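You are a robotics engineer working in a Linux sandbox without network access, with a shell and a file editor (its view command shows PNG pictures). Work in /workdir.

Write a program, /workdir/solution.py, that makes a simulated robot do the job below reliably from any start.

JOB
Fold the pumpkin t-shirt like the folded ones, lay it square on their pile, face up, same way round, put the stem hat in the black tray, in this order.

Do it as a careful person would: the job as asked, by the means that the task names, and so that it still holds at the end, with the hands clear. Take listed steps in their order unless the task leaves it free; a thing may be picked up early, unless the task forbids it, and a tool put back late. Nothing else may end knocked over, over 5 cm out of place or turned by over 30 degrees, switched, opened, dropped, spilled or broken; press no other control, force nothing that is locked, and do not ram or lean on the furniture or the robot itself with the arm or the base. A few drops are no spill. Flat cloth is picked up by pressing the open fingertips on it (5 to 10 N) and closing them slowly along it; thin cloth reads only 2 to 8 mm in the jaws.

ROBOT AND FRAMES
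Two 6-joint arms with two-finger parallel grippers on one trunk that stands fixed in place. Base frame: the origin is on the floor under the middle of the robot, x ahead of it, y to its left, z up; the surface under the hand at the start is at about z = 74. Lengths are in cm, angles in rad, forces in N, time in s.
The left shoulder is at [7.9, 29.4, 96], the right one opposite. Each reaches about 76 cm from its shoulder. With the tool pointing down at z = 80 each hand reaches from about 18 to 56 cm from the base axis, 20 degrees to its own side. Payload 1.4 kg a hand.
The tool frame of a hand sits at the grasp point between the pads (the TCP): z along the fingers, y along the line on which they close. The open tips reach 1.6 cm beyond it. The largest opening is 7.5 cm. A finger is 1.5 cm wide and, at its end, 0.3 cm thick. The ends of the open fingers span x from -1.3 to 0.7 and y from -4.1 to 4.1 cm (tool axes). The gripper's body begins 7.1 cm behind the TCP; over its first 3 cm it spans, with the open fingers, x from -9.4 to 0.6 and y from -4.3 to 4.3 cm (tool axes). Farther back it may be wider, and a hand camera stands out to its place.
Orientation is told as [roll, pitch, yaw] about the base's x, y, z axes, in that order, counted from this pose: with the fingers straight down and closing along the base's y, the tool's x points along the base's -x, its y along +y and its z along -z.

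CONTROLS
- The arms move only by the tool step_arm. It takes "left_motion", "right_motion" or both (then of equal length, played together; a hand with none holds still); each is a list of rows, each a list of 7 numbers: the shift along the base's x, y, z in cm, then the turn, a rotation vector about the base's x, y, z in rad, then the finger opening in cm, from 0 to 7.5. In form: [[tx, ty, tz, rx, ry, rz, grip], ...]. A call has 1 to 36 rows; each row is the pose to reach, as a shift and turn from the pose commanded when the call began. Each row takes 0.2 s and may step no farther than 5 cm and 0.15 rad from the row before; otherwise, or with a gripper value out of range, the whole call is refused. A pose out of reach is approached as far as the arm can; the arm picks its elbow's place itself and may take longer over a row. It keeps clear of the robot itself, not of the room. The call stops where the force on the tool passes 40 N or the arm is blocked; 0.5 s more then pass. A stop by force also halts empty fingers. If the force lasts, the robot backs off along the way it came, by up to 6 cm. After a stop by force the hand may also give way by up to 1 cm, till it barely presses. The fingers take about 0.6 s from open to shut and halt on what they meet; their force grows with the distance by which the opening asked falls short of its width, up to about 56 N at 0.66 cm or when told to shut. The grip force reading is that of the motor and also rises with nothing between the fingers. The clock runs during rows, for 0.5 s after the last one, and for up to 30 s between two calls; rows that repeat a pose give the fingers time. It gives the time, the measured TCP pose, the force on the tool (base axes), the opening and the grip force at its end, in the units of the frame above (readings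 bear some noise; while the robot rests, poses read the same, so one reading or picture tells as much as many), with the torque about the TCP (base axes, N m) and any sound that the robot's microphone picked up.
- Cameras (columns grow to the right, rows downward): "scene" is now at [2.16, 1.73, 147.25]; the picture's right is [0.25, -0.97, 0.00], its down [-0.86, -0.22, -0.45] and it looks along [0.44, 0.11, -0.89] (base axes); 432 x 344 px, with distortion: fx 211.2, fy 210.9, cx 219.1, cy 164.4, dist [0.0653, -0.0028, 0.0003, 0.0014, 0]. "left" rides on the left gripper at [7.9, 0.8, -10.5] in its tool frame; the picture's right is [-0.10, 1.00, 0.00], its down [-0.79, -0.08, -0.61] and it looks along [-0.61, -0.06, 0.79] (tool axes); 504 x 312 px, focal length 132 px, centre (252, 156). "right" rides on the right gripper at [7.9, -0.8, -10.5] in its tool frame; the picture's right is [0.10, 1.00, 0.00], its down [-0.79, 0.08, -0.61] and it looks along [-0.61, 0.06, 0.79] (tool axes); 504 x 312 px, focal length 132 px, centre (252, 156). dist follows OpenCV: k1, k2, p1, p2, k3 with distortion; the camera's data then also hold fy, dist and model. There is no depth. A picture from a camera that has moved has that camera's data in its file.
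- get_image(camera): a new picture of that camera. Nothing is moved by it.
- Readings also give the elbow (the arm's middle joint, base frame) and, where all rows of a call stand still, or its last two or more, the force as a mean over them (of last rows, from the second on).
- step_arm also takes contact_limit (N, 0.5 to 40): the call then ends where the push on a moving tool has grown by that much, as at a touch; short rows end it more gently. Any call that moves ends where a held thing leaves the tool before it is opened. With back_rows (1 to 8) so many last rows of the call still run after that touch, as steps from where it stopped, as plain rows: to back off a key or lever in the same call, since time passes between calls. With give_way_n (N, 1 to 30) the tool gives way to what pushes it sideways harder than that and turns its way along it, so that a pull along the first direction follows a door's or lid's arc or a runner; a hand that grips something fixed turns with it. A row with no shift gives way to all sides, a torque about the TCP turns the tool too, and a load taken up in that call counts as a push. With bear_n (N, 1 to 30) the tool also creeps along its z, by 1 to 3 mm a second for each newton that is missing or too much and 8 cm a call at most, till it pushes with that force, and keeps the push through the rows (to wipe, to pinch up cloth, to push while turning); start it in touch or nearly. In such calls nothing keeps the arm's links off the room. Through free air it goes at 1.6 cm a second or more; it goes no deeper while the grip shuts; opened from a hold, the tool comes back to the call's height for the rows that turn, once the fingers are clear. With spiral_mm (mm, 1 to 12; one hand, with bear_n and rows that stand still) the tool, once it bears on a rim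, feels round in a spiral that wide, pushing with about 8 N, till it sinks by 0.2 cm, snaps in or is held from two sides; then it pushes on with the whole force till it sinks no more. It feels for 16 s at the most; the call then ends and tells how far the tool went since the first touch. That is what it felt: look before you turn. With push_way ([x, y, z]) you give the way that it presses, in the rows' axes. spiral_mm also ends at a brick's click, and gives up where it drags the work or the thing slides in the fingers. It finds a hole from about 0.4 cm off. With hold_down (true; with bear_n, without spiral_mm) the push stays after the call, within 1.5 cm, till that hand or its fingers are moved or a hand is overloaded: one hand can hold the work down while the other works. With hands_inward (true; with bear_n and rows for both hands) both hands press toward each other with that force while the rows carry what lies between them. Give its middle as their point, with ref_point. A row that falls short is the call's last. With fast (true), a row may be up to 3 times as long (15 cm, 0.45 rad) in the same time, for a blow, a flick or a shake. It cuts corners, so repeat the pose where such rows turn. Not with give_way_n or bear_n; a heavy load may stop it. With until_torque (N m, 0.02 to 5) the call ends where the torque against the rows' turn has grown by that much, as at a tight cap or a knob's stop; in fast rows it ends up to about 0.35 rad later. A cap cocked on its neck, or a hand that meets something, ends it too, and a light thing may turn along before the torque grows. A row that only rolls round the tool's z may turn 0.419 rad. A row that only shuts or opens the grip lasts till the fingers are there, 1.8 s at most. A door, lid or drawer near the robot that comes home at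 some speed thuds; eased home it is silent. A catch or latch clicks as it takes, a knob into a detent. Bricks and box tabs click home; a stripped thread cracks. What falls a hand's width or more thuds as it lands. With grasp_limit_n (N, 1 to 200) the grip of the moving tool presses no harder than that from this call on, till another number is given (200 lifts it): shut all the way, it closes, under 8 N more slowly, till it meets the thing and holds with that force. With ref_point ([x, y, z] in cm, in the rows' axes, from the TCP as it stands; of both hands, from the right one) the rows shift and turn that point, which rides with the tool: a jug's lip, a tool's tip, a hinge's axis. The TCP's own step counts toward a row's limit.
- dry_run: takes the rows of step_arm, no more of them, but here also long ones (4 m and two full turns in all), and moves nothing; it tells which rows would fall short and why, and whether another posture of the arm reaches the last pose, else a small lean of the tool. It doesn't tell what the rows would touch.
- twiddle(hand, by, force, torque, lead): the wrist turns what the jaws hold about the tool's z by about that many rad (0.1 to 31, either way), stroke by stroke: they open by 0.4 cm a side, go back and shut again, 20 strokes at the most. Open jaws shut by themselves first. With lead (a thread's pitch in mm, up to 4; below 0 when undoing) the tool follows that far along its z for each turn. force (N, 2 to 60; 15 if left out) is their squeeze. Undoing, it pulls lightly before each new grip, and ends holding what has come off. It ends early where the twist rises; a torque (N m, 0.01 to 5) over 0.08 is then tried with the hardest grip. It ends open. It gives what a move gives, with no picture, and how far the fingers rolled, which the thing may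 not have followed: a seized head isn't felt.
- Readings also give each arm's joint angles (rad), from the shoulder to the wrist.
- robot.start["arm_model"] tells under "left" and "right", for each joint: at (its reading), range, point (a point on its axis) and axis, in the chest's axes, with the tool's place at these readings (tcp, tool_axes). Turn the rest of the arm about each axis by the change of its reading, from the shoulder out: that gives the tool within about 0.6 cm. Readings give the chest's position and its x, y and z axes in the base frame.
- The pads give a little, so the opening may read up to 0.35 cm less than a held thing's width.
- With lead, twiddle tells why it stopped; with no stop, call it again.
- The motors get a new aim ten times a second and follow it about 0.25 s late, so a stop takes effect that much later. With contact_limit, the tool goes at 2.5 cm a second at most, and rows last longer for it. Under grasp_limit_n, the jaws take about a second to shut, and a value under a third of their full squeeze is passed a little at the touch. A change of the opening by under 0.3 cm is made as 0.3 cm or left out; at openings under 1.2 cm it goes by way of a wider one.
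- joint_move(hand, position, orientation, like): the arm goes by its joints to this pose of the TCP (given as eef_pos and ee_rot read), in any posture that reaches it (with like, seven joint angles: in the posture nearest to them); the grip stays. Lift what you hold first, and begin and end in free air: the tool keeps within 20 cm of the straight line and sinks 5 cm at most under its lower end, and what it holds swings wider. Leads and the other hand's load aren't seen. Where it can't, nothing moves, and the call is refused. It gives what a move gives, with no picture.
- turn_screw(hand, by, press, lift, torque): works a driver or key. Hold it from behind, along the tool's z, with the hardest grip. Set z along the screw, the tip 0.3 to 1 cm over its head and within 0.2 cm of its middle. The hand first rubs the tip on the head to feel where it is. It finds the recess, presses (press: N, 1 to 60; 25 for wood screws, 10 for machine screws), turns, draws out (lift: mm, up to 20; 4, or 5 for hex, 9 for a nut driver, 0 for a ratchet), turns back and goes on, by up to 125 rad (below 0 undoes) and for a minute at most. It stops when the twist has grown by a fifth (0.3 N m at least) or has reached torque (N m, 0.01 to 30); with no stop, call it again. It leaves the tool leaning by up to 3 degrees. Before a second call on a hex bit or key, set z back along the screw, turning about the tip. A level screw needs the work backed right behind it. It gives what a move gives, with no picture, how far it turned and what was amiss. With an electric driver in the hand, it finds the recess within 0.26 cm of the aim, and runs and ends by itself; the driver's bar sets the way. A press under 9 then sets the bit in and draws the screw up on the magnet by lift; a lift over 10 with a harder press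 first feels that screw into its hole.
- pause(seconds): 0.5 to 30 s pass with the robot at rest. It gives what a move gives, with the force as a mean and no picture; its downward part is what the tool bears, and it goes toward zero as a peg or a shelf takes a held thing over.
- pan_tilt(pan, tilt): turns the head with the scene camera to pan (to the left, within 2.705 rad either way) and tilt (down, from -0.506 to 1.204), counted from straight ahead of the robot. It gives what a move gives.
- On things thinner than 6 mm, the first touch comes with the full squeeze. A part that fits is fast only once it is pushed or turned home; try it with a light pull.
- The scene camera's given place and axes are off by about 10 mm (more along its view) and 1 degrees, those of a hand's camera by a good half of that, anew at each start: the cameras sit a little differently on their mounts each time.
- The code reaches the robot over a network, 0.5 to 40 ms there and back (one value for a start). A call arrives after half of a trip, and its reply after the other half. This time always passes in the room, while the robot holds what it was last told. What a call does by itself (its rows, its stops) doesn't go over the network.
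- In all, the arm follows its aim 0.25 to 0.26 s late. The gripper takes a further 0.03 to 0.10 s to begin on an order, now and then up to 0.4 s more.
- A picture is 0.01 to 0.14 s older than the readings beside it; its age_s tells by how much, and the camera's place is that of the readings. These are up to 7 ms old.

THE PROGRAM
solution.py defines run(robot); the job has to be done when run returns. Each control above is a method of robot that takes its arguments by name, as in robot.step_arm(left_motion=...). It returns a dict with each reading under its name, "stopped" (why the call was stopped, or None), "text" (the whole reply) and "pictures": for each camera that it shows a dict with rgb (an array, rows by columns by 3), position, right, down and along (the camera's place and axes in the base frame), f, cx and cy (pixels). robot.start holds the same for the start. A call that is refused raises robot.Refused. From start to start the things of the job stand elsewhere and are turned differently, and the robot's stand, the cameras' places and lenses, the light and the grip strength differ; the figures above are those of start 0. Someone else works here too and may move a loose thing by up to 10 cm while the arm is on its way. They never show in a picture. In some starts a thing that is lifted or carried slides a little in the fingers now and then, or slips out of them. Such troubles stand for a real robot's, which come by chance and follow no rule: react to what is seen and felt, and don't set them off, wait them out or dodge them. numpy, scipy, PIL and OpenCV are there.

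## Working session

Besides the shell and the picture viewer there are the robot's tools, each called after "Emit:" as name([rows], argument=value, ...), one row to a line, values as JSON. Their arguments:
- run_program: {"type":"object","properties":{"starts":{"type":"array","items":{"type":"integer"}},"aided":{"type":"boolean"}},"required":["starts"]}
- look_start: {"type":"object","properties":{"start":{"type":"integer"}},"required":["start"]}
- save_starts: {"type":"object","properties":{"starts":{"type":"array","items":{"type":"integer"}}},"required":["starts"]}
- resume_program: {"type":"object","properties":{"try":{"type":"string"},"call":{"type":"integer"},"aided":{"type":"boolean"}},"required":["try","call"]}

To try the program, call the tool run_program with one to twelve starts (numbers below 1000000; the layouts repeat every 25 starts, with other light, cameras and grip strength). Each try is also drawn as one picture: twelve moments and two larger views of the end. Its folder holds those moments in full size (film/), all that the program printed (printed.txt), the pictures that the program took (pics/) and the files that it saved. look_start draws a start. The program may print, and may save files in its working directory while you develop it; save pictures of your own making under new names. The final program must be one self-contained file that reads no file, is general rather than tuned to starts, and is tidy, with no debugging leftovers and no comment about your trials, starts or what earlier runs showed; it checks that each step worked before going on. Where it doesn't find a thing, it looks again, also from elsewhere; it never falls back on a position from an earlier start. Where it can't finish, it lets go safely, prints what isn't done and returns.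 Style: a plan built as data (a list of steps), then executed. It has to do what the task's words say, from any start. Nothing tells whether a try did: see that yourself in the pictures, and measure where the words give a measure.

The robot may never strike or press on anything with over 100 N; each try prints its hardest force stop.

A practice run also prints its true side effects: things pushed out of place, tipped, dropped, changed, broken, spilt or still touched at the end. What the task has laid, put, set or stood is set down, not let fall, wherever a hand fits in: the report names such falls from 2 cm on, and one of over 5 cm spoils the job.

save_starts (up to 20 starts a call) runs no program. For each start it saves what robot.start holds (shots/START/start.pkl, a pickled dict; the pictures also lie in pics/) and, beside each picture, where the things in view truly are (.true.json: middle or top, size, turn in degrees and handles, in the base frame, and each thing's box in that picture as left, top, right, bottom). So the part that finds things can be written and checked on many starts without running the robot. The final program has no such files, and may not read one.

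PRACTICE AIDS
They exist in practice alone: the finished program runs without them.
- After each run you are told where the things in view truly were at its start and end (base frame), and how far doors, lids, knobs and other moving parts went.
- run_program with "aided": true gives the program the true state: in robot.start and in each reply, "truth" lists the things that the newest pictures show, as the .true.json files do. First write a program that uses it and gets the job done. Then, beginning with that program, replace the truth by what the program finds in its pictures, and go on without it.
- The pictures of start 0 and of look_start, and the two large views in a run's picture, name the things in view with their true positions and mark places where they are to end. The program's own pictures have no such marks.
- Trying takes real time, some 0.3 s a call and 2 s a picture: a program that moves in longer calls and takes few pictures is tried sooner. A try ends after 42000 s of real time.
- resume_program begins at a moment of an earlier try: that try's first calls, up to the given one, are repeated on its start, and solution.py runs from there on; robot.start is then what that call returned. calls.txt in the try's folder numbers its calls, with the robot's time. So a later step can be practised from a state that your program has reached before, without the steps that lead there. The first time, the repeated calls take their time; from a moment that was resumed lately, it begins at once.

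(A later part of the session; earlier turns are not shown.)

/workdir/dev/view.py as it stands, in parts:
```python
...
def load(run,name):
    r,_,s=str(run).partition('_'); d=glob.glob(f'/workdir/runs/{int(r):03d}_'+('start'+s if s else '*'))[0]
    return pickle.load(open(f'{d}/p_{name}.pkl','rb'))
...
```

View /workdir/v/o.png

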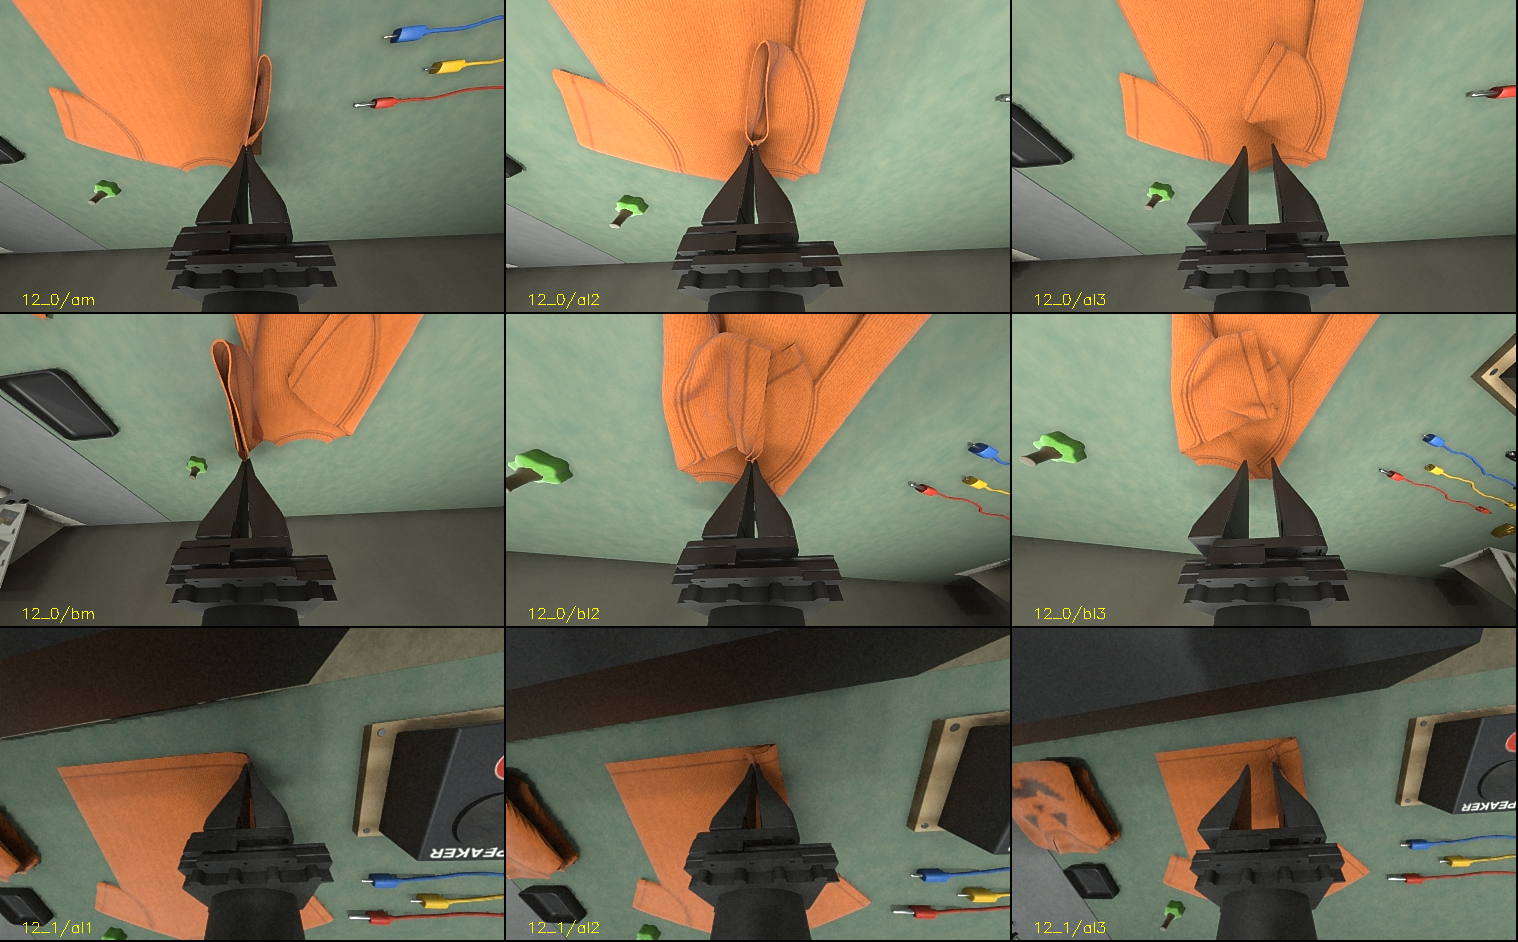

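```bash
cd /workdir/dev && cat mv.py view.py lg.sh; for s in 0 1 4 5 6 7 9 11; do echo $s: $(ls ../runs/013_start$s | grep p_ | sed 's/p_//;s/.pkl//' | tr '\n' ' '); done; python3 mv.py 3 13_4/B:t,13_5/B:t,13_7/B:t,13_9/B:t,13_11/B:t,13_4/X:t,13_5/X:t,13_7/X:t,13_9/X:t
```

```text
# mv.py cols run/name[:t|:z] ...
from view import *
ims=[]
for n in sys.argv[2:]:
    run,n=n.split('/')
    for m in n.split(','):
        name,*o=m.split(':')
        try: p,r,_=load(run,name)
        except Exception as e: print('missing',run,name); continue
        if o and o[0]=='t':
            im=top(p,z=float(o[1]) if len(o)>1 else 74.3,s=5.4,x=(14,72))
            for t in r.get('truth',[]):
                if t['name']=='pumpkin t-shirt':
                    for c in t['own_corners']+[t['neck']]: cv2.circle(im,(int((52-c[1])*5.4),int((72-c[0])*5.4)),2,(255,0,0),-1)
        elif o and o[0]=='z': im=cv2.resize(p['rgb'][60:216,126:378,::-1],None,fx=2,fy=2,interpolation=cv2.INTER_CUBIC)
        else: im=np.ascontiguousarray(p['rgb'][:,:,::-1])
        im=cv2.convertScaleAbs(im,alpha=1.2)
        cv2.putText(im,run+'/'+name,(20,im.shape[0]-8),0,.5,(0,255,255),1); ims.append(im)
cv2.imwrite('/workdir/v/o.png',tile(ims,int(sys.argv[1])) if ims else np.zeros((20,20,3),'u1'))
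import numpy as np, cv2, pickle, sys, glob, os
def project(p,P):
    d=np.asarray(P,float)-p['position']; z=d@p['along']; x=d@p['right']/z; y=d@p['down']/z
    if 'dist' in p:
        k1,k2,p1,p2,k3=p['dist']; r=x*x+y*y; s=1+k1*r+k2*r*r+k3*r**3
        x,y=x*s+2*p1*x*y+p2*(r+2*x*x),y*s+p1*(r+2*y*y)+2*p2*x*y
    u=p['cx']+p['f']*x; v=p['cy']+p.get('fy',p['f'])*y
    return np.where(z>0,u,-1),np.where(z>0,v,-1)
def top(p,z=74.3,x=(12,72),y=(-42,52),s=8,grid=True):
    X,Y=np.meshgrid(np.arange(x[1],x[0],-1/s),np.arange(y[1],y[0],-1/s),indexing='ij')
    u,v=project(p,np.stack([X,Y,np.full_like(X,z)],-1))
    im=cv2.remap(np.ascontiguousarray(p['rgb'][:,:,::-1]),u.astype('f4'),v.astype('f4'),cv2.INTER_CUBIC)
    if grid:
        for a in range(int(np.ceil(x[0]/10))*10,x[1],10):
            cv2.putText(im,str(a),(0,int((x[1]-a)*s)+4),0,.4,(255,255,255),1)
            for b in range(int(np.ceil(y[0]/10))*10,y[1],10):
                cv2.drawMarker(im,(int((y[1]-b)*s),int((x[1]-a)*s)),(255,255,255),0,5)
                cv2.putText(im,str(b),(int((y[1]-b)*s)-8,10),0,.4,(255,255,255),1)
    return im
def tile(ims,n):
    h=max(i.shape[0] for i in ims); w=max(i.shape[1] for i in ims)
    ims=[cv2.copyMakeBorder(i,0,h-i.shape[0]+2,0,w-i.shape[1]+2,0) for i in ims]
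    while len(ims)%n: ims.append(np.zeros_like(ims[0]))
    return np.vstack([np.hstack(ims[i:i+n]) for i in range(0,len(ims),n)])
def load(run,name):
    r,_,s=str(run).partition('_'); d=glob.glob(f'/workdir/runs/{int(r):03d}_'+('start'+s if s else '*'))[0]
    return pickle.load(open(f'{d}/p_{name}.pkl','rb'))
if __name__=='__main__':
    # view.py run cols name[:t] ...   (t: top view)
    run=sys.argv[1]; ims=[]
    for n in sys.argv[3:]:
        name,*o=n.split(':'); p,r,_=load(run,name)
        if o and o[0]=='t':
            im=top(p,z=float(o[1]) if len(o)>1 else 74.3,s=5.4)
            for t in r.get('truth',[]):
                if t['name']=='pumpkin t-shirt':
                    for c in t['own_corners']+[t['neck']]: cv2.circle(im,(int((52-c[1])*5.4),int((72-c[0])*5.4)),2,(255,0,0),-1)
        elif o and o[0]=='z': im=cv2.resize(p['rgb'][60:216,126:378,::-1],None,fx=2,fy=2,interpolation=cv2.INTER_CUBIC)
        else: im=np.ascontiguousarray(p['rgb'][:,:,::-1])
        im=cv2.convertScaleAbs(im,alpha=1.25)
        cv2.putText(im,name,(20,im.shape[0]-8),0,.6,(0,255,255),1); ims.append(im)
    cv2.imwrite('/workdir/v/o.png',tile(ims,int(sys.argv[2])))
#!/bin/bash
# lg.sh run_start pattern : compact log
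f=$(ls -d /workdir/runs/$(printf %03d ${1%_*})_start${1#*_})/log.txt
awk '/^\[/{if(l)print l; l=$0; next}{sub(/^ +/,""); if($1=="pic"||$1=="!!"){if(l)print l; l=""; print "   " $0} else l=l" "$0}END{print l}' $f | tr -s ' ' | grep -E "${2:-.}" | cut -c1-170
0: a2 al0 al1 al3 alh bl0 bl1 blh call calr
1: a2 al0 al1 al3 alh bl0 bl1 blh call calr
4: B P X a2 al0 al1 al3 alh b2 br0 br1 br3 brh call calr x1 x2 x3 x4 x5 xl0 xl1 xl3 xlh xr0 xr1 xr3 xrh
5: B C D P X a2 al0 al1 al3 alh b2 bl0 bl1 bl3 blh call calr cl0 cl1 cl2 cl3 clh dl0 dl1 dl2 dl3 dlh x1 x2 x3 x4 x5 xl0 xl1 xl3 xlh xr0 xr1 xr3 xrh
6: a2 al0 al1 al3 alh bl0 bl1 blh call calr
7: B P T X a2 al0 al1 al3 alh b2 bl0 bl1 bl3 blh call calr t0 t1 x1 x2 x3 x4 x5 xl0 xl1 xl3 xlh xr0 xr1 xr3 xrh yl0 yl1 ylh yr0 yr1 yrh
9: B P T X a2 al0 al1 al3 alh b2 bl0 bl1 bl3 blh call calr t0 t1 x1 x2 x3 x4 x5 xl0 xl1 xl3 xlh xr0 xr1 xr3 xrh
11: B C P a2 al0 al1 al3 alh b2 br0 br1 br3 brh call calr cl0 cl1 cl2 cl3 clh xlh xrhTraceback (most recent call last):
  File "/workdir/dev/mv.py", line 5, in <module>
    run,n=n.split('/')
    ^^^^^
ValueError: too many values to unpack (expected 2)
```

View /workdir/v/o.png

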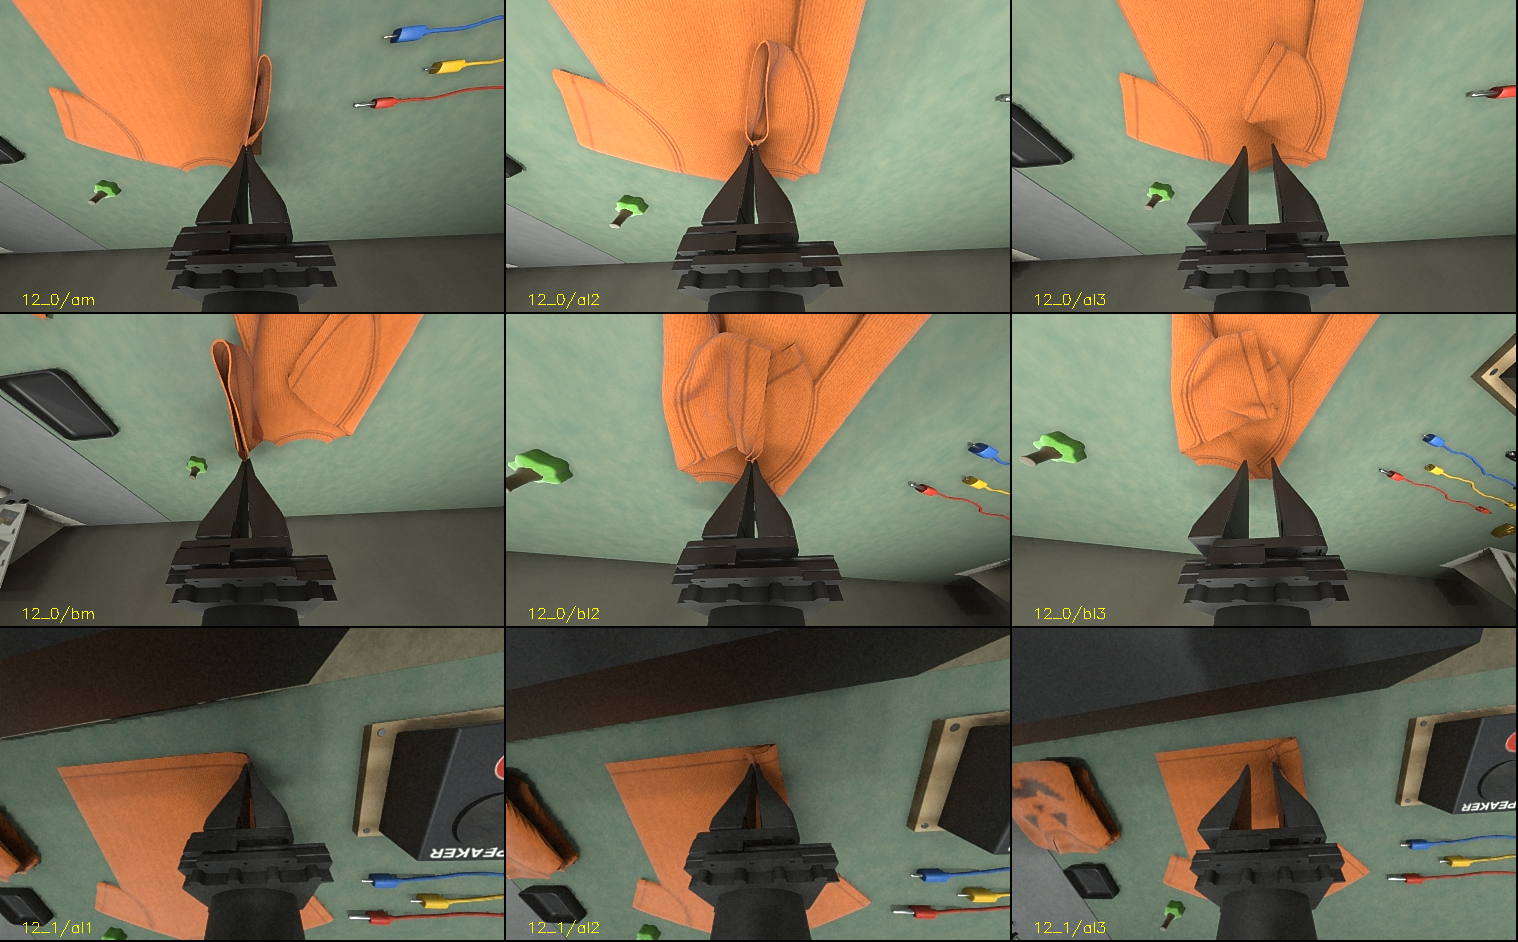

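```bash
cd /workdir/dev && python3 mv.py 3 13_4/B:t,P:t,X:t 13_5/B:t,D:t,X:t 13_7/B:t,X:t,T:t 13_9/B:t,X:t,T:t && echo ok
```

```text
ok
```

View /workdir/v/o.png

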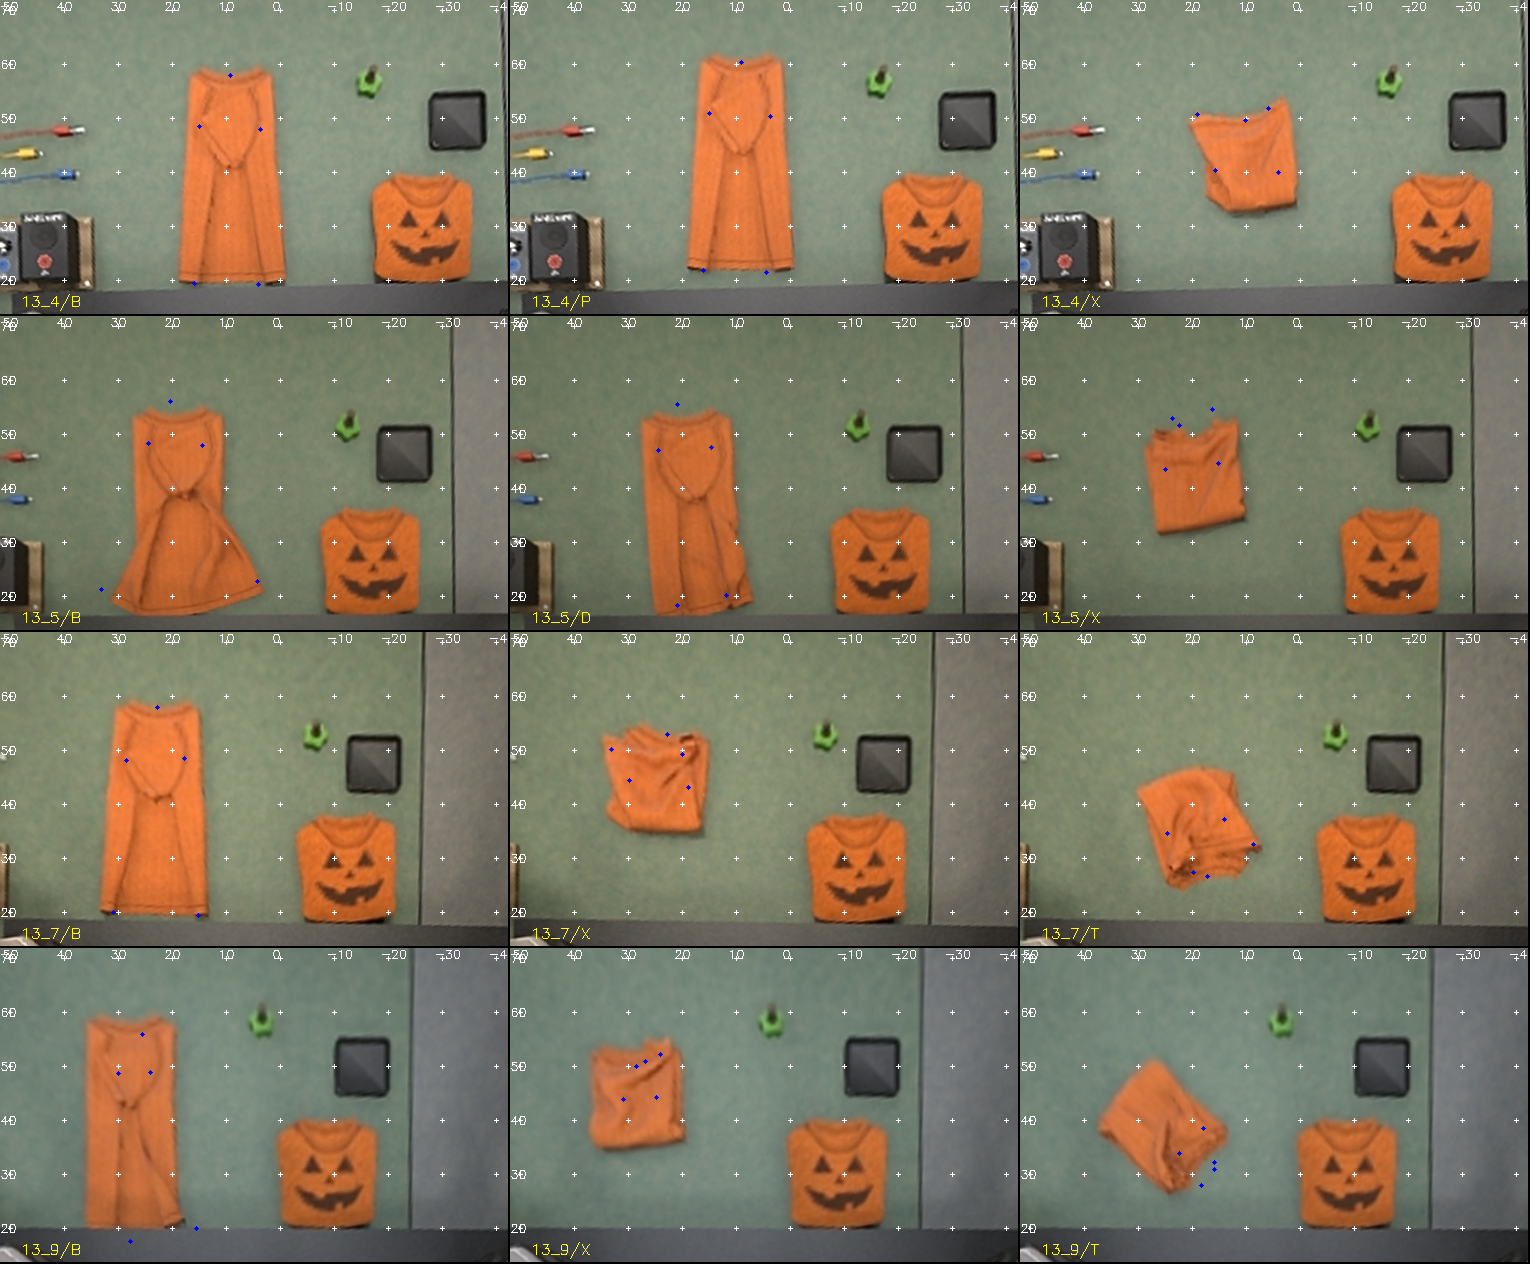

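```bash
cd /workdir/dev
python3 mv.py 3 13_4/xl0,xl1,xr1,x1,x2,x3,x4,x5,xl3 && ./lg.sh 13_4 | sed -n '/slide/,$p' | cut -c1-230
```

```text
[52.6] slide l [61.79 8.82 74.03] [ -1. -31.1 2.1] F [-0.6, -0.1, 1.9] o 4.26 0.1 cmd [60.98 9.39 74.03]
[54.2] up l [59.67 9.03 80.11] [ -0.8 -30. 1.8] F [1.6, -1.4, 0.2] o 4.59 0.1 cmd [59.04 9.33 81.53]
[56.5] aside l [35.37 42.05 87.72] [-7.6 -6.8 20.7] F [0.0, -0.2, -0.6] o 2.97 0.0 cmd [36. 42. 88.]
[58.4] park l [23.67 50.11 97.79] [ 0. -16.2 45.2] F [0.2, 0.2, 0.3] o 4.08 0.1 cmd [24. 50. 98.] r [ 24.5 -44.63 98.38] [ -2.3 -16.3 -29.1] F [-0.1, 0.5, -1.0] o 3.96 0.
 pic P [[21.6, 4.5, 74.8], [22.0, 16.2, 75.5], [50.4, 3.8, 75.5], [51.0, 15.1, 76.3]] [60.5, 9.2, 74.2] top 76.3 0.56
 !! rect [41.4 9.6] 1.2726421982070322 [38.9 18.2] fill 0.96
[62.9] near l [25.81 21.16 83.95] [ 0.2 -16.5 -88.1] F [-1.5, 0.0, 1.0] o 5.58 0.1 cmd [26.18 20.94 83.7 ] r [27.12 -4.21 84.28] [ 0.2 -17.3 91. ] F [-0.9, -1.3, 0.0] o 5
[64.3] over l [22.12 15.86 78.3 ] [ 0.6 -17.4 -88.9] F [0.6, 0.2, 1.2] o 5.58 0.1 cmd [22.29 15.85 77.7 ] r [23.08 1.22 78.64] [ 0.1 -18.2 91.2] F [0.2, -1.0, 0.9] o 5.46
 pic xlh [[21.6, 4.5, 74.8], [22.0, 16.2, 75.5], [50.4, 3.8, 75.5], [51.0, 15.1, 76.3]] [60.5, 9.2, 74.2] top 76.3 0.56
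 !! aim left [0.1 2.4 0. ] 0.96 e 0.33 side 2.38 z -2.6
 pic xrh [[21.6, 4.5, 74.8], [22.0, 16.2, 75.5], [50.4, 3.8, 75.5], [51.0, 15.1, 76.3]] [60.5, 9.2, 74.2] top 76.3 0.56
 !! aim right [ 0.8 -0.3 0. ] 0.99 e 0.33 side 0.67 z -2.94
[65.2] align l [22.31 18.48 75.42] [ 0.5 -16.5 -88.5] F [0.3, 0.1, 0.5] o 5.58 0.1 cmd [22.57 18.24 75.1 ] r [23.29 0.75 75.6 ] [ 0. -18.1 91.2] F [0.4, 0.2, 1.2] o 5.46 
 pic xlh [[21.6, 4.5, 74.8], [22.0, 16.5, 75.7], [50.4, 3.8, 75.5], [51.0, 15.1, 76.3]] [60.5, 9.2, 74.2] top 76.3 0.56
 !! aim left [0.2 3.3 0. ] 0.96 e 0.2 side 0.67 z 0.28
 pic xrh [[21.6, 4.5, 74.8], [22.0, 16.5, 75.7], [50.4, 3.8, 75.5], [51.0, 15.1, 76.3]] [60.5, 9.2, 74.2] top 76.3 0.56
 !! aim right [ 1.1 -0.4 0. ] 0.99 e 0.43 side 0.3 z 0.1
[66.2] align l [22.39 19.08 75.5 ] [ 0.2 -16.3 -88.5] F [1.1, -1.0, 0.4] o 5.58 0.1 cmd [22.76 18.92 75.38] r [23.83 0.51 75.59] [ -0.2 -18.1 91.2] F [-0.2, -0.2, -0.1] o
 pic xlh [[21.6, 4.5, 74.8], [22.1, 17.0, 75.8], [50.4, 3.8, 75.5], [51.0, 15.1, 76.3]] [60.5, 9.2, 74.2] top 76.3 0.56
 !! aim left [0.2 3.4 0. ] 0.97 e 0.11 side 0.17 z 0.2
 pic xrh [[21.6, 4.5, 74.8], [22.1, 17.0, 75.8], [50.4, 3.8, 75.5], [51.0, 15.1, 76.3]] [60.5, 9.2, 74.2] top 76.3 0.56
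 !! aim right [ 1.1 -0.6 0. ] 0.98 e -0.11 side 0.25 z 0.11
[68.4] press l [22.63 19.05 74.39] [ 0.7 -16.5 -88.7] F [-0.3, -1.1, 0.9] o 3.87 0.0 cmd [22.76 18.92 74.39] r [24.09 0.89 73.91] [ -0.6 -18.6 91.3] F [-0.8, -0.8, 4.2] o
 pic xl0 [[21.7, 4.4, 74.9], [22.1, 16.8, 75.8], [50.4, 3.8, 75.5], [51.0, 15.1, 76.3]] [60.5, 9.2, 74.2] top 76.3 0.56
 pic xr0 [[21.7, 4.4, 74.9], [22.1, 16.8, 75.8], [50.4, 3.8, 75.5], [51.0, 15.1, 76.3]] [60.5, 9.2, 74.2] top 76.3 0.56
[70.2] pinch l [24.04 18.97 74.19] [ -0.7 -16.9 -88. ] F [-2.8, 0.8, 7.6] o 0.24 53.4 cmd [24.87 18.97 74.19] r [25.67 1.34 73.9 ] [ -0.3 -19.8 91.7] F [-2.2, -1.0, 4.9] 
[71.1] ease l [24.54 19. 76.18] [ -0.5 -16.8 -88.5] F [-0.5, -0.4, -0.5] o 0.24 53.1 cmd [25.17 18.98 76.69] r [25.68 0.31 74.7 ] [ 1. -17.7 91.2] F [-0.6, 0.3, -0.4] o 0
 pic xl1 [[23.7, 3.3, 76.3], [24.5, 17.0, 77.9], [49.8, 3.8, 75.5], [50.3, 15.2, 76.2]] [59.8, 9.4, 74.2] top 78.2 0.53
 pic xr1 [[23.7, 3.3, 76.3], [24.5, 17.0, 77.9], [49.8, 3.8, 75.5], [50.3, 15.2, 76.2]] [59.8, 9.4, 74.2] top 78.2 0.53
[73.9] lift l [27.01 19.04 95.86] [ 15. -16.6 -91.2] F [-0.1, 0.3, -1.5] o 0.24 53.1 cmd [27.04 19.04 96.19] r [28.62 1.37 95.84] [-15. -16.5 93.6] F [0.2, -1.0, -1.4] o 
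 pic x1 [[26.2, 4.2, 97.4], [26.3, 17.0, 97.8], [39.8, 4.3, 75.5], [40.5, 15.6, 76.4]] [49.5, 10.1, 74.2] top 98.1 0.34
 pic x2 [[26.2, 4.2, 97.4], [26.3, 17.0, 97.8], [39.8, 4.3, 75.5], [40.5, 15.6, 76.4]] [49.5, 10.1, 74.2] top 98.1 0.34
[76.3] over l [41.8 19.5 82.52] [ 1. -16.7 -88.7] F [-2.4, 0.3, 0.0] o 0.24 52.9 cmd [41.66 19.37 82.19] r [43.53 1.86 82.92] [ -1.5 -17. 91.4] F [-3.1, -1.4, -0.8] o 0.3
 pic x3 [[41.8, 4.6, 84.4], [41.7, 17.7, 84.2], [39.7, 4.2, 75.3], [40.0, 15.6, 76.2]] [49.5, 10.1, 74.2] top 84.8 0.27
 pic x4 [[41.8, 4.6, 84.4], [41.7, 17.7, 84.2], [39.7, 4.2, 75.3], [40.0, 15.6, 76.2]] [49.5, 10.1, 74.2] top 84.8 0.27
[78.1] down l [47.5 19.55 77.18] [ 0.8 -16.5 -88.7] F [-1.9, -1.0, 0.5] o 0.24 53.1 cmd [47.45 19.49 76.69] r [49.47 2.16 77.84] [ -1.5 -19. 91.3] F [0.3, 0.6, 0.8] o 0.3
 pic x5 [[47.6, 4.6, 79.3], [47.4, 17.7, 78.8], [40.1, 4.2, 74.9], [40.5, 15.8, 75.6]] [49.6, 10.2, 74.2] top 79.7 0.25
[80.0] open l [49.4 20.94 81.94] [ -0.2 -16.1 -88.5] F [0.3, -0.1, -0.3] o 2.52 0.1 cmd [49.43 20.71 82.51] r [50.68 0.24 81.34] [ 0.7 -17.4 90.7] F [0.5, 1.9, -0.2] o 2.
 pic xl3 [[52.0, 5.9, 74.8], [50.8, 19.1, 75.2], [40.0, 4.2, 74.9], [40.5, 15.8, 75.6]] [49.6, 10.2, 74.2] top 78.9 0.27
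 pic xr3 [[52.0, 5.9, 74.8], [50.8, 19.1, 75.2], [40.0, 4.2, 74.9], [40.5, 15.8, 75.6]] [49.6, 10.2, 74.2] top 78.9 0.27
[81.0] apart l [46.76 26.81 84.24] [ 0.7 -16.3 -88.7] F [2.5, -0.1, -0.7] o 2.52 0.0 cmd [46.29 26.64 84.51] r [49.03 -5.39 84.9 ] [ -2.3 -19.1 91.6] F [1.6, 1.1, 0.0] o 
[83.2] aside r [ 29.98 -22.09 88.26] [ 13. -14.1 43.6] F [-1.3, 1.5, -1.2] o 3.06 0.2 cmd [ 30. -22. 88.]
[87.1] aside l [36.35 41.98 87.99] [-7.6 -7.4 20. ] F [-0.6, 0.0, -0.5] o 3.12 0.1 cmd [36. 42. 88.]
[89.6] park l [24.36 49.87 97.88] [ 0.6 -16.4 44.9] F [1.0, 0.4, -0.5] o 4.02 0.1 cmd [24. 50. 98.] r [ 24.17 -44.8 98.42] [ -3.3 -15.5 -29.1] F [-0.6, 0.6, -1.4] o 3.96 
 pic X [[52.0, 5.9, 74.8], [50.8, 19.1, 75.2], [40.0, 4.2, 74.9], [40.5, 15.8, 75.6]] [49.6, 10.2, 74.2] top 78.9 0.27
 !! rect [41.8 9.6] 9.272642198207032 [18.5 17.2] fill 0.94
[93.1] over r [43.69 0.65 84.2 ] [-1.6 -2.8 8.2] F [-1.2, -0.9, 0.9] o 5.46 0.0 cmd [43.69 0.65 84.2 ]
 !! right hand out of reach, approached as far as the arm can: row 14 (row 14: joint 4 at its end (1 is at the shoulder); short by 1.3 cm and 0.017 rad)
```

View /workdir/v/o.png

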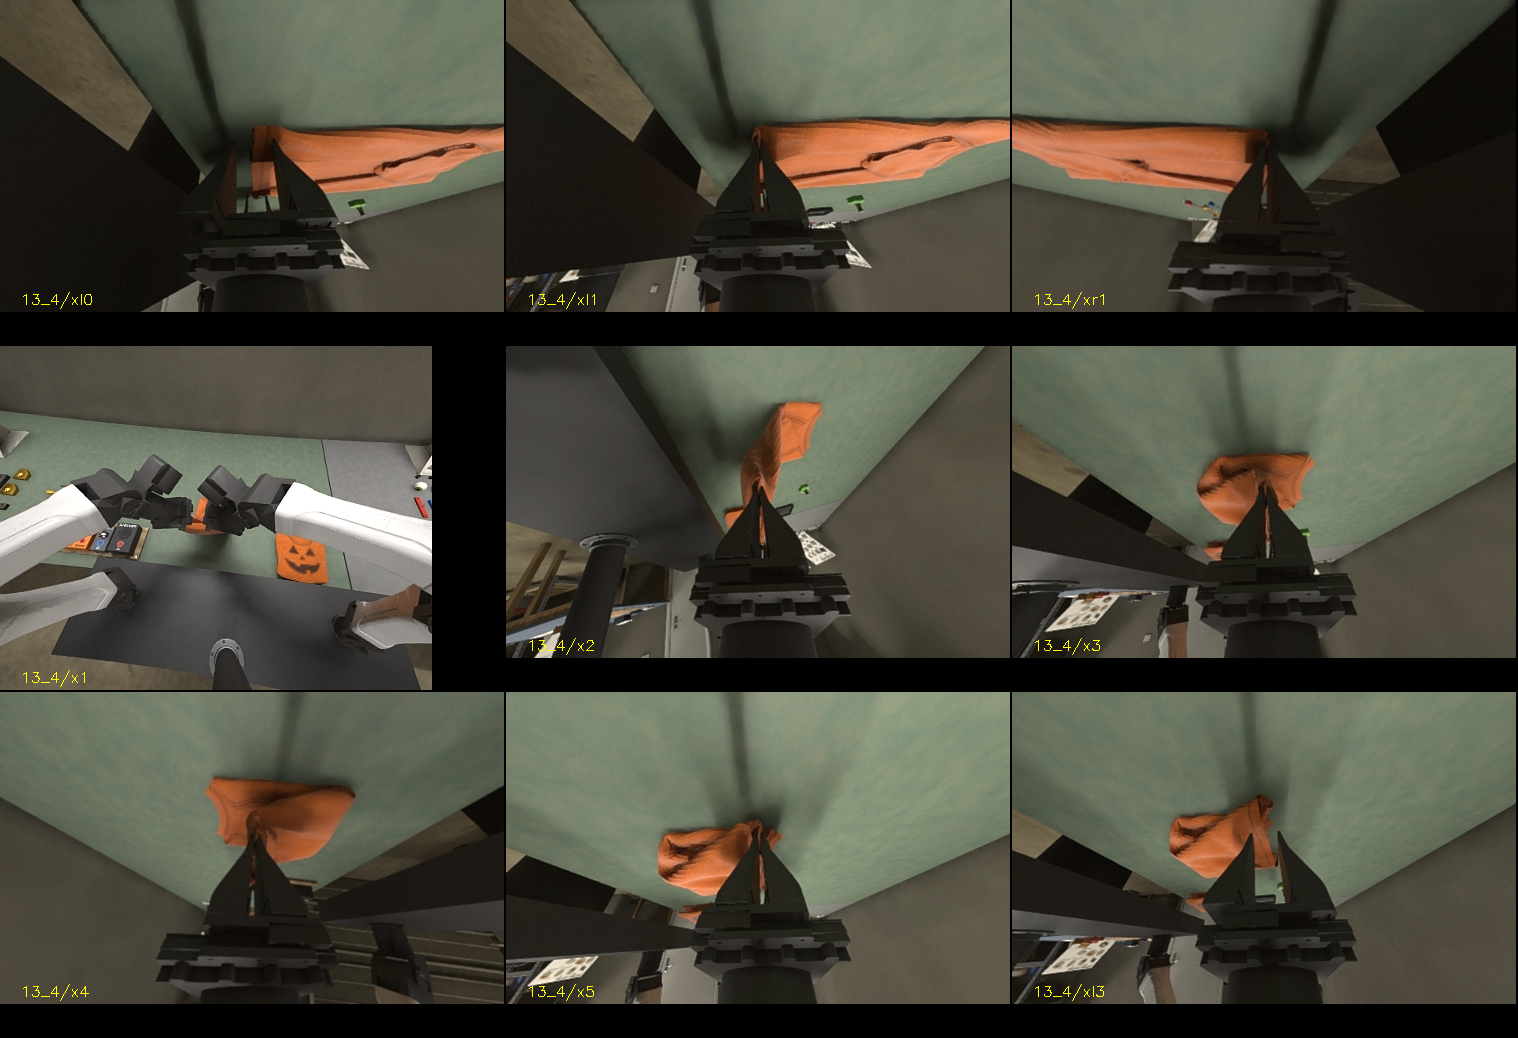

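```bash
cd /workdir/dev && for s in 0 1 5 6 7 9 11; do echo "== $s"; ./lg.sh 13_$s | tail -4 | cut -c1-250; done; cat kin.py; python3 - <<'E'
import pickle,numpy as np
s=pickle.load(open('/workdir/shots/0/start.pkl','rb'))
m=s['arm_model']['left']
print(m)
E
```

```text
== 0
 pic blh [[19.3, 3.8, 74.2], [24.4, 32.9, 74.3], [50.6, 13.5, 75.3], [50.0, -3.9, 74.2]] [57.9, 17.9, 74.2] top 76.5 0.83
 !! aim left [ 0.3 -3.8 0. ] 0.98 e -1.42 side 1.25 z -2.36
[32.0] align l [50.26 -6.1 77.56] [ -0.1 -19.8 -11.4] F [-1.7, 1.7, 0.1] o 5.45 0.0 cmd [50.26 -6.1 77.56]
 !! left hand out of reach, approached as far as the arm can: row 1 (row 1: the arm can't take that pose from this posture; short by 1.5 cm and 0.0 rad)
== 1
[31.9] ease l [49.96 3.36 74.95] [ -0.1 -12. 0.9] F [1.9, -0.7, 0.5] o 0.42 6.7 cmd [49.88 3.79 77.2 ]
 pic bl1 [[20.7, 9.7, 74.2], [21.6, 32.9, 75.0], [51.5, 22.6, 76.7], [50.6, 4.2, 75.3]] [59.6, 22.7, 74.2] top 77.2 0.8
[34.8] arc l [52.85 12.31 85.24] [-1.7 -7. 0.5] F [0.0, -0.2, -1.4] o 0.42 7.0 cmd [52.85 12.31 85.24]
 !! left hand out of reach, approached as far as the arm can: row 12 (row 12: joint 4 at its end (1 is at the shoulder); short by 1.5 cm and 0.017 rad)
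== 5
 pic X [[54.6, 16.3, 74.2], [53.1, 23.8, 74.2], [44.7, 15.2, 74.7], [43.6, 25.1, 74.9]] [51.8, 22.4, 74.2] top 78.1 0.27
 !! rect [41.6 19.3] 7.400191419794926 [18.5 16.9] fill 0.97
[129.1] over r [43.22 10.54 83.37] [ -0.7 -19.6 6.6] F [-0.6, 0.0, -0.9] o 5.5 0.1 cmd [43.22 10.54 83.37]
 !! right hand out of reach, approached as far as the arm can: row 16 (row 16: the arm can't take that pose from this posture; short by 0.7 cm and 0.0 rad)
== 6
[32.5] ease l [52.42 -3.02 75.43] [ 0.1 -22.3 -12.9] F [2.6, -1.4, 0.0] o 0.0 39.2 cmd [52.02 -2.56 77.75]
 pic bl1 [[21.9, 6.3, 74.2], [25.4, 30.3, 75.5], [53.5, 14.6, 75.8], [51.6, -3.6, 74.1]] [61.1, 17.5, 74.2] top 76.4 0.82
[33.4] over l [52.54 -3.69 82.18] [ -0.2 -22.2 -13.2] F [-0.9, 0.9, -1.4] o 5.44 0.1 cmd [52.54 -3.69 82.18]
 !! left hand out of reach, approached as far as the arm can: row 2 (row 2: the arm can't take that pose from this posture; short by 1.9 cm and 0.0 rad)
== 7
[125.9] ease r [30.83 22.98 76.4 ] [-19.7 -30.1 116.1] F [1.8, 0.6, 5.9] o 0.33 13.6 cmd [31.21 21.23 79.59]
 pic yr1 [[23.2, 31.4, 75.7], [22.0, 17.7, 75.1], [30.8, 31.2, 74.5], [27.0, 21.7, 75.2]] [20.2, 28.9, 74.2] top 79.6 0.24
[128.8] lift l [36.23 21.9 94.09] [ 14.5 -20.1 -71.9] F [2.9, 4.6, 0.0] o 0.43 56.5 cmd [36.23 21.9 94.09] r [33.66 11.56 88.83] [ 1.000e-01 -2.180e+01 1.103e+02] F [-1.1
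 !! right hand out of reach, approached as far as the arm can: row 12 (row 12: the arm would meet the other arm; short by 0.3 cm and 0.0 rad)
== 9
 pic T [[28.1, 18.4, 75.9], [32.2, 16.0, 74.4], [34.0, 22.5, 75.0], [38.5, 18.0, 75.0]] [30.9, 16.0, 74.2] top 78.6 0.26
 !! rect [38.3 25.2] -25.0 [18.9 20.3] fill 0.83
[100.0] near l [50.96 32.59 84.96] [ 0.8 -17.8 -111.4] F [-2.6, 0.1, -0.8] o 5.52 0.0 cmd [50.96 32.59 84.96] r [41.65 10.31 84.56] [ -0.9 -26.8 64.6] F [-1.5, -1.9, 0.7]
 !! left hand out of reach, approached as far as the arm can: row 20 (row 20: joint 6 at its end (1 is at the shoulder); short by 0.6 cm and 0.052 rad)
== 11
 pic xrh [[24.4, 2.9, 75.5], [25.1, 14.0, 75.7], [53.7, 10.0, 76.3], [53.8, 14.1, 75.3]] [61.9, 12.9, 74.2] top 76.9 0.56
 !! aim right [-0.5 1.1 0. ] 0.99 e -0.5 side 0.84 z -1.84
[88.6] align l [23.22 15.45 77.84] [ 0. -17.8 -83.1] F [0.0, 0.2, 0.6] o 5.52 0.1 cmd [23.22 15.45 77.84] r [24.6 2.02 75.67] [ -0.7 -16.8 97. ] F [-0.2, 0.7, 1.2] o 5.52
 !! left hand out of reach, approached as far as the arm can: row 1 (row 1: the arm would meet the other arm; short by 2.9 cm and 0.0 rad)
import numpy as np, pickle
from scipy.spatial.transform import Rotation as Rot
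from scipy.optimize import least_squares
S=pickle.load(open('/workdir/shots/0/start.pkl','rb'))
M=S['arm_model']
R0=np.diag([-1.,1,-1])
def fk(side,q):
    m=M[side]; R=np.eye(3); t=np.zeros(3)
    for i in range(7):
        a=np.array(m['axis'][i]); 
        if not a.any(): continue
        p=np.array(m['point'][i]); Ri=Rot.from_rotvec(a/np.linalg.norm(a)*(q[i]-m['at'][i])).as_matrix()
        t=t+R@(p-Ri@p); R=R@Ri
    return R@np.array(m['tcp'])+t+[0,0,96], R@np.array(m['tool_axes']).T
def ik(side,p,R,q0=None):
    m=M[side]; idx=[0,1,3,4,5,6]
    lo=np.array(m['range'])[idx,0]; hi=np.array(m['range'])[idx,1]
    def full(x): q=np.zeros(7); q[idx]=x; return q
    def f(x):
        P,Q=fk(side,full(x)); return np.r_[P-p,20*Rot.from_matrix(Q@R.T).as_rotvec()]
    x0=np.array(m['at'] if q0 is None else q0)[idx]
    r=least_squares(f,np.clip(x0,lo+1e-3,hi-1e-3),bounds=(lo,hi),max_nfev=60)
    return full(r.x),np.linalg.norm(r.fun)
def pose(side,p,yaw,tilt):
    "yaw about z, then lean the fingers outward from the shoulder by tilt"
    sh=np.array([6,30 if side=='left' else -30]); d=np.array(p[:2])-sh; d=d/np.linalg.norm(d)
    ax=np.array([d[1],-d[0],0])
    return Rot.from_rotvec(ax*tilt).as_matrix()@Rot.from_euler('z',yaw).as_matrix()@R0
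if __name__=='__main__':
    for z in (75.6,85,95,105,118):
      for rel in (0,1.57):
        out=[]
        for tilt in (0,15,30,45,60,75,90):
            ok=[]
            q=None
            for r in np.arange(10,80,2.):
                p=np.array([6+r,30,z]); qq,e=ik('left',p,pose('left',p,rel,np.radians(tilt)),q)
                if e<0.2: ok.append(r); q=qq
            out.append(f"{tilt}:{min(ok) if ok else None}-{max(ok) if ok else None}")
        print(z,rel,out)
{'at': [0.31503, 0.28117, 0.0, 1.60692, 1.24233, 1.57656, 0.31573], 'range': [[-2.58309, 3.01942], [-1.53589, 2.05949], [0.0, 0.0], [0.03491, 3.05433], [-1.53589, 1.53589], [0.03491, 3.10669], [-2.05949, 2.05949]], 'point': [[6.0, 30.0, -4.09], [7.9, 29.38, 0.0], [7.9, 29.38, 0.0], [14.87, 27.11, 25.36], [38.78, 19.31, 23.42], [42.61, 18.07, 16.07], [38.9, 19.3, 12.49]], 'axis': [[0.0, 0.0, -1.0], [0.3099, 0.9508, 0.0], [0.0, 0.0, 0.0], [0.3099, 0.9508, 0.0], [0.3099, 0.9508, 0.0], [0.9507, -0.3099, 0.0113], [-0.0125, -0.002, 0.9999]], 'slides': [False, False, False, False, False, False, False], 'tcp': [34.67, 19.32, -0.66], 'tool_axes': [[-0.9999, -0.0006, -0.0125], [-0.0007, 1.0, 0.002], [0.0125, 0.002, -0.9999]]}
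```

```bash
cd /workdir/dev && python3 mv.py 4 13_5/xl1:z,x2,x3,x5 13_7/xl1:z,x2,x3,x5 13_9/xl1:z,x2,x3,x5 13_7/t0,t1,ylh,yl1 && python3 -c "
import cv2;i=cv2.imread('/workdir/v/o.png');cv2.imwrite('/workdir/v/o.png',cv2.resize(i,None,fx=.8,fy=.8,interpolation=cv2.INTER_AREA))"
```

```text
(no output)
```

View /workdir/v/o.png

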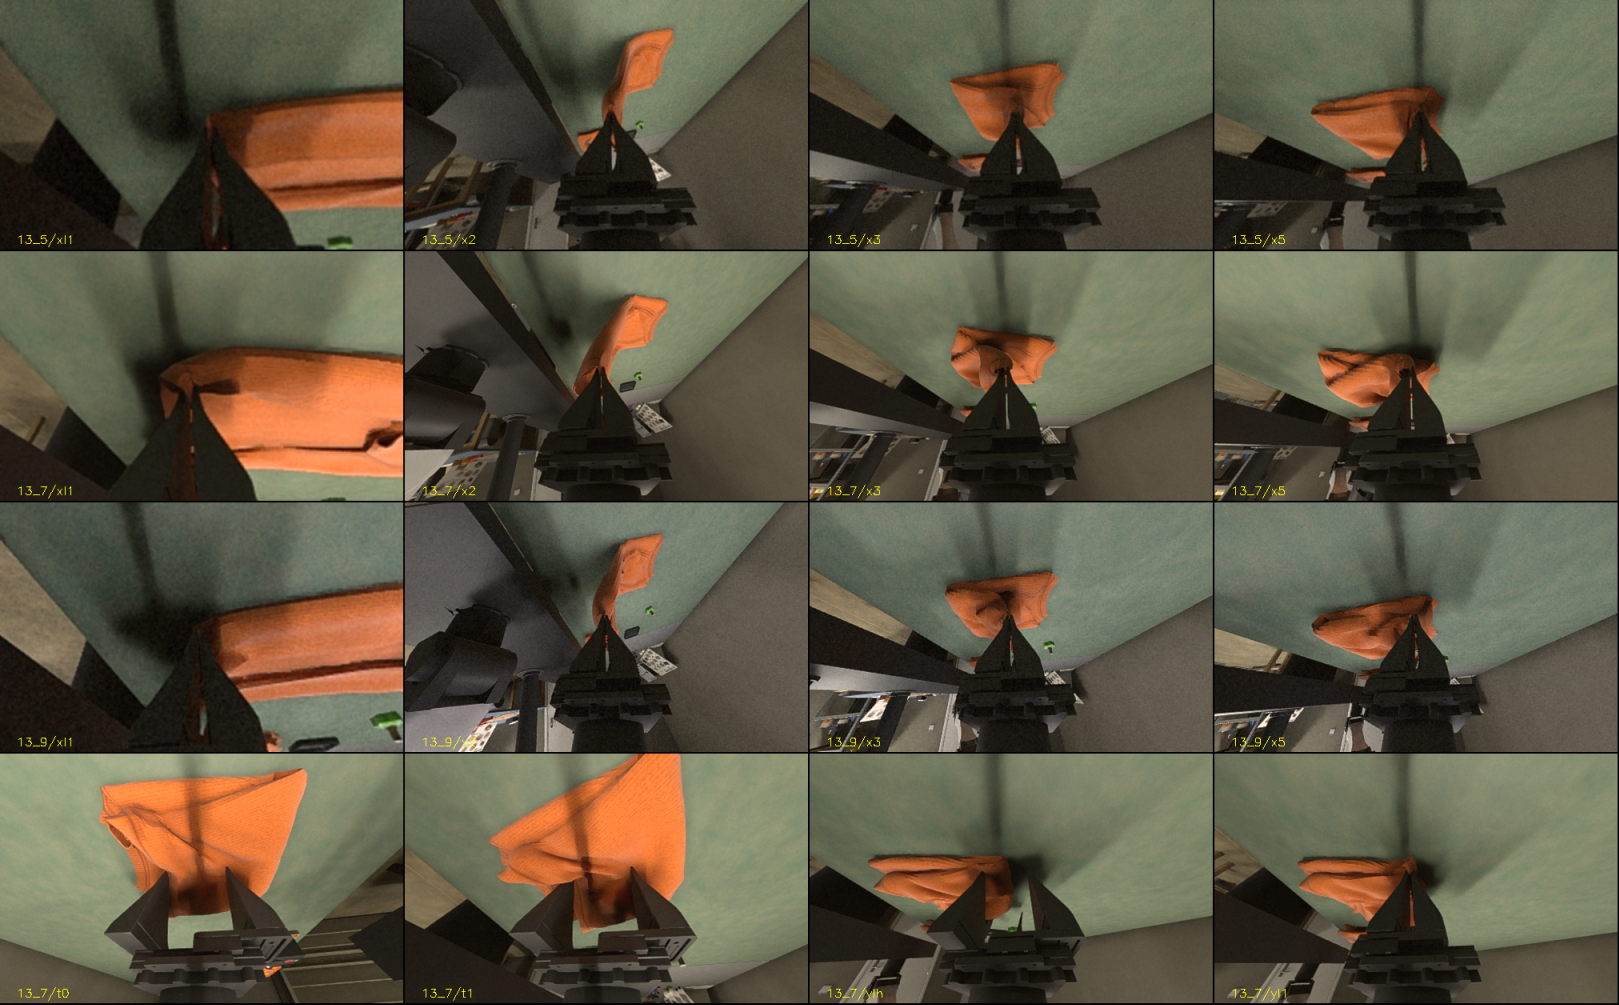

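```bash
cd /workdir/runs/013_start5 && ls film && python3 -c "
import cv2,glob
for f in sorted(glob.glob('film/*')): print(f,cv2.imread(f).shape)
print(cv2.imread('film.png').shape)
ims=[]
for s in (4,5):
    i=cv2.imread(f'/workdir/runs/013_start{s}/film.png'); h=i.shape[0]; ims.append(i[int(h*.55):])
import numpy as np
cv2.imwrite('/workdir/v/o.png',np.vstack(ims))"
```

```text
00_0s.png
01_12s.png
02_37s.png
03_44s.png
04_57s.png
05_63s.png
06_81s.png
07_88s.png
08_96s.png
09_107s.png
10_125s.png
11_129s.png
film/00_0s.png (400, 640, 3)
film/01_12s.png (400, 640, 3)
film/02_37s.png (400, 640, 3)
film/03_44s.png (400, 640, 3)
film/04_57s.png (400, 640, 3)
film/05_63s.png (400, 640, 3)
film/06_81s.png (400, 640, 3)
film/07_88s.png (400, 640, 3)
film/08_96s.png (400, 640, 3)
film/09_107s.png (400, 640, 3)
film/10_125s.png (400, 640, 3)
film/11_129s.png (400, 640, 3)
(1000, 1280, 3)
```

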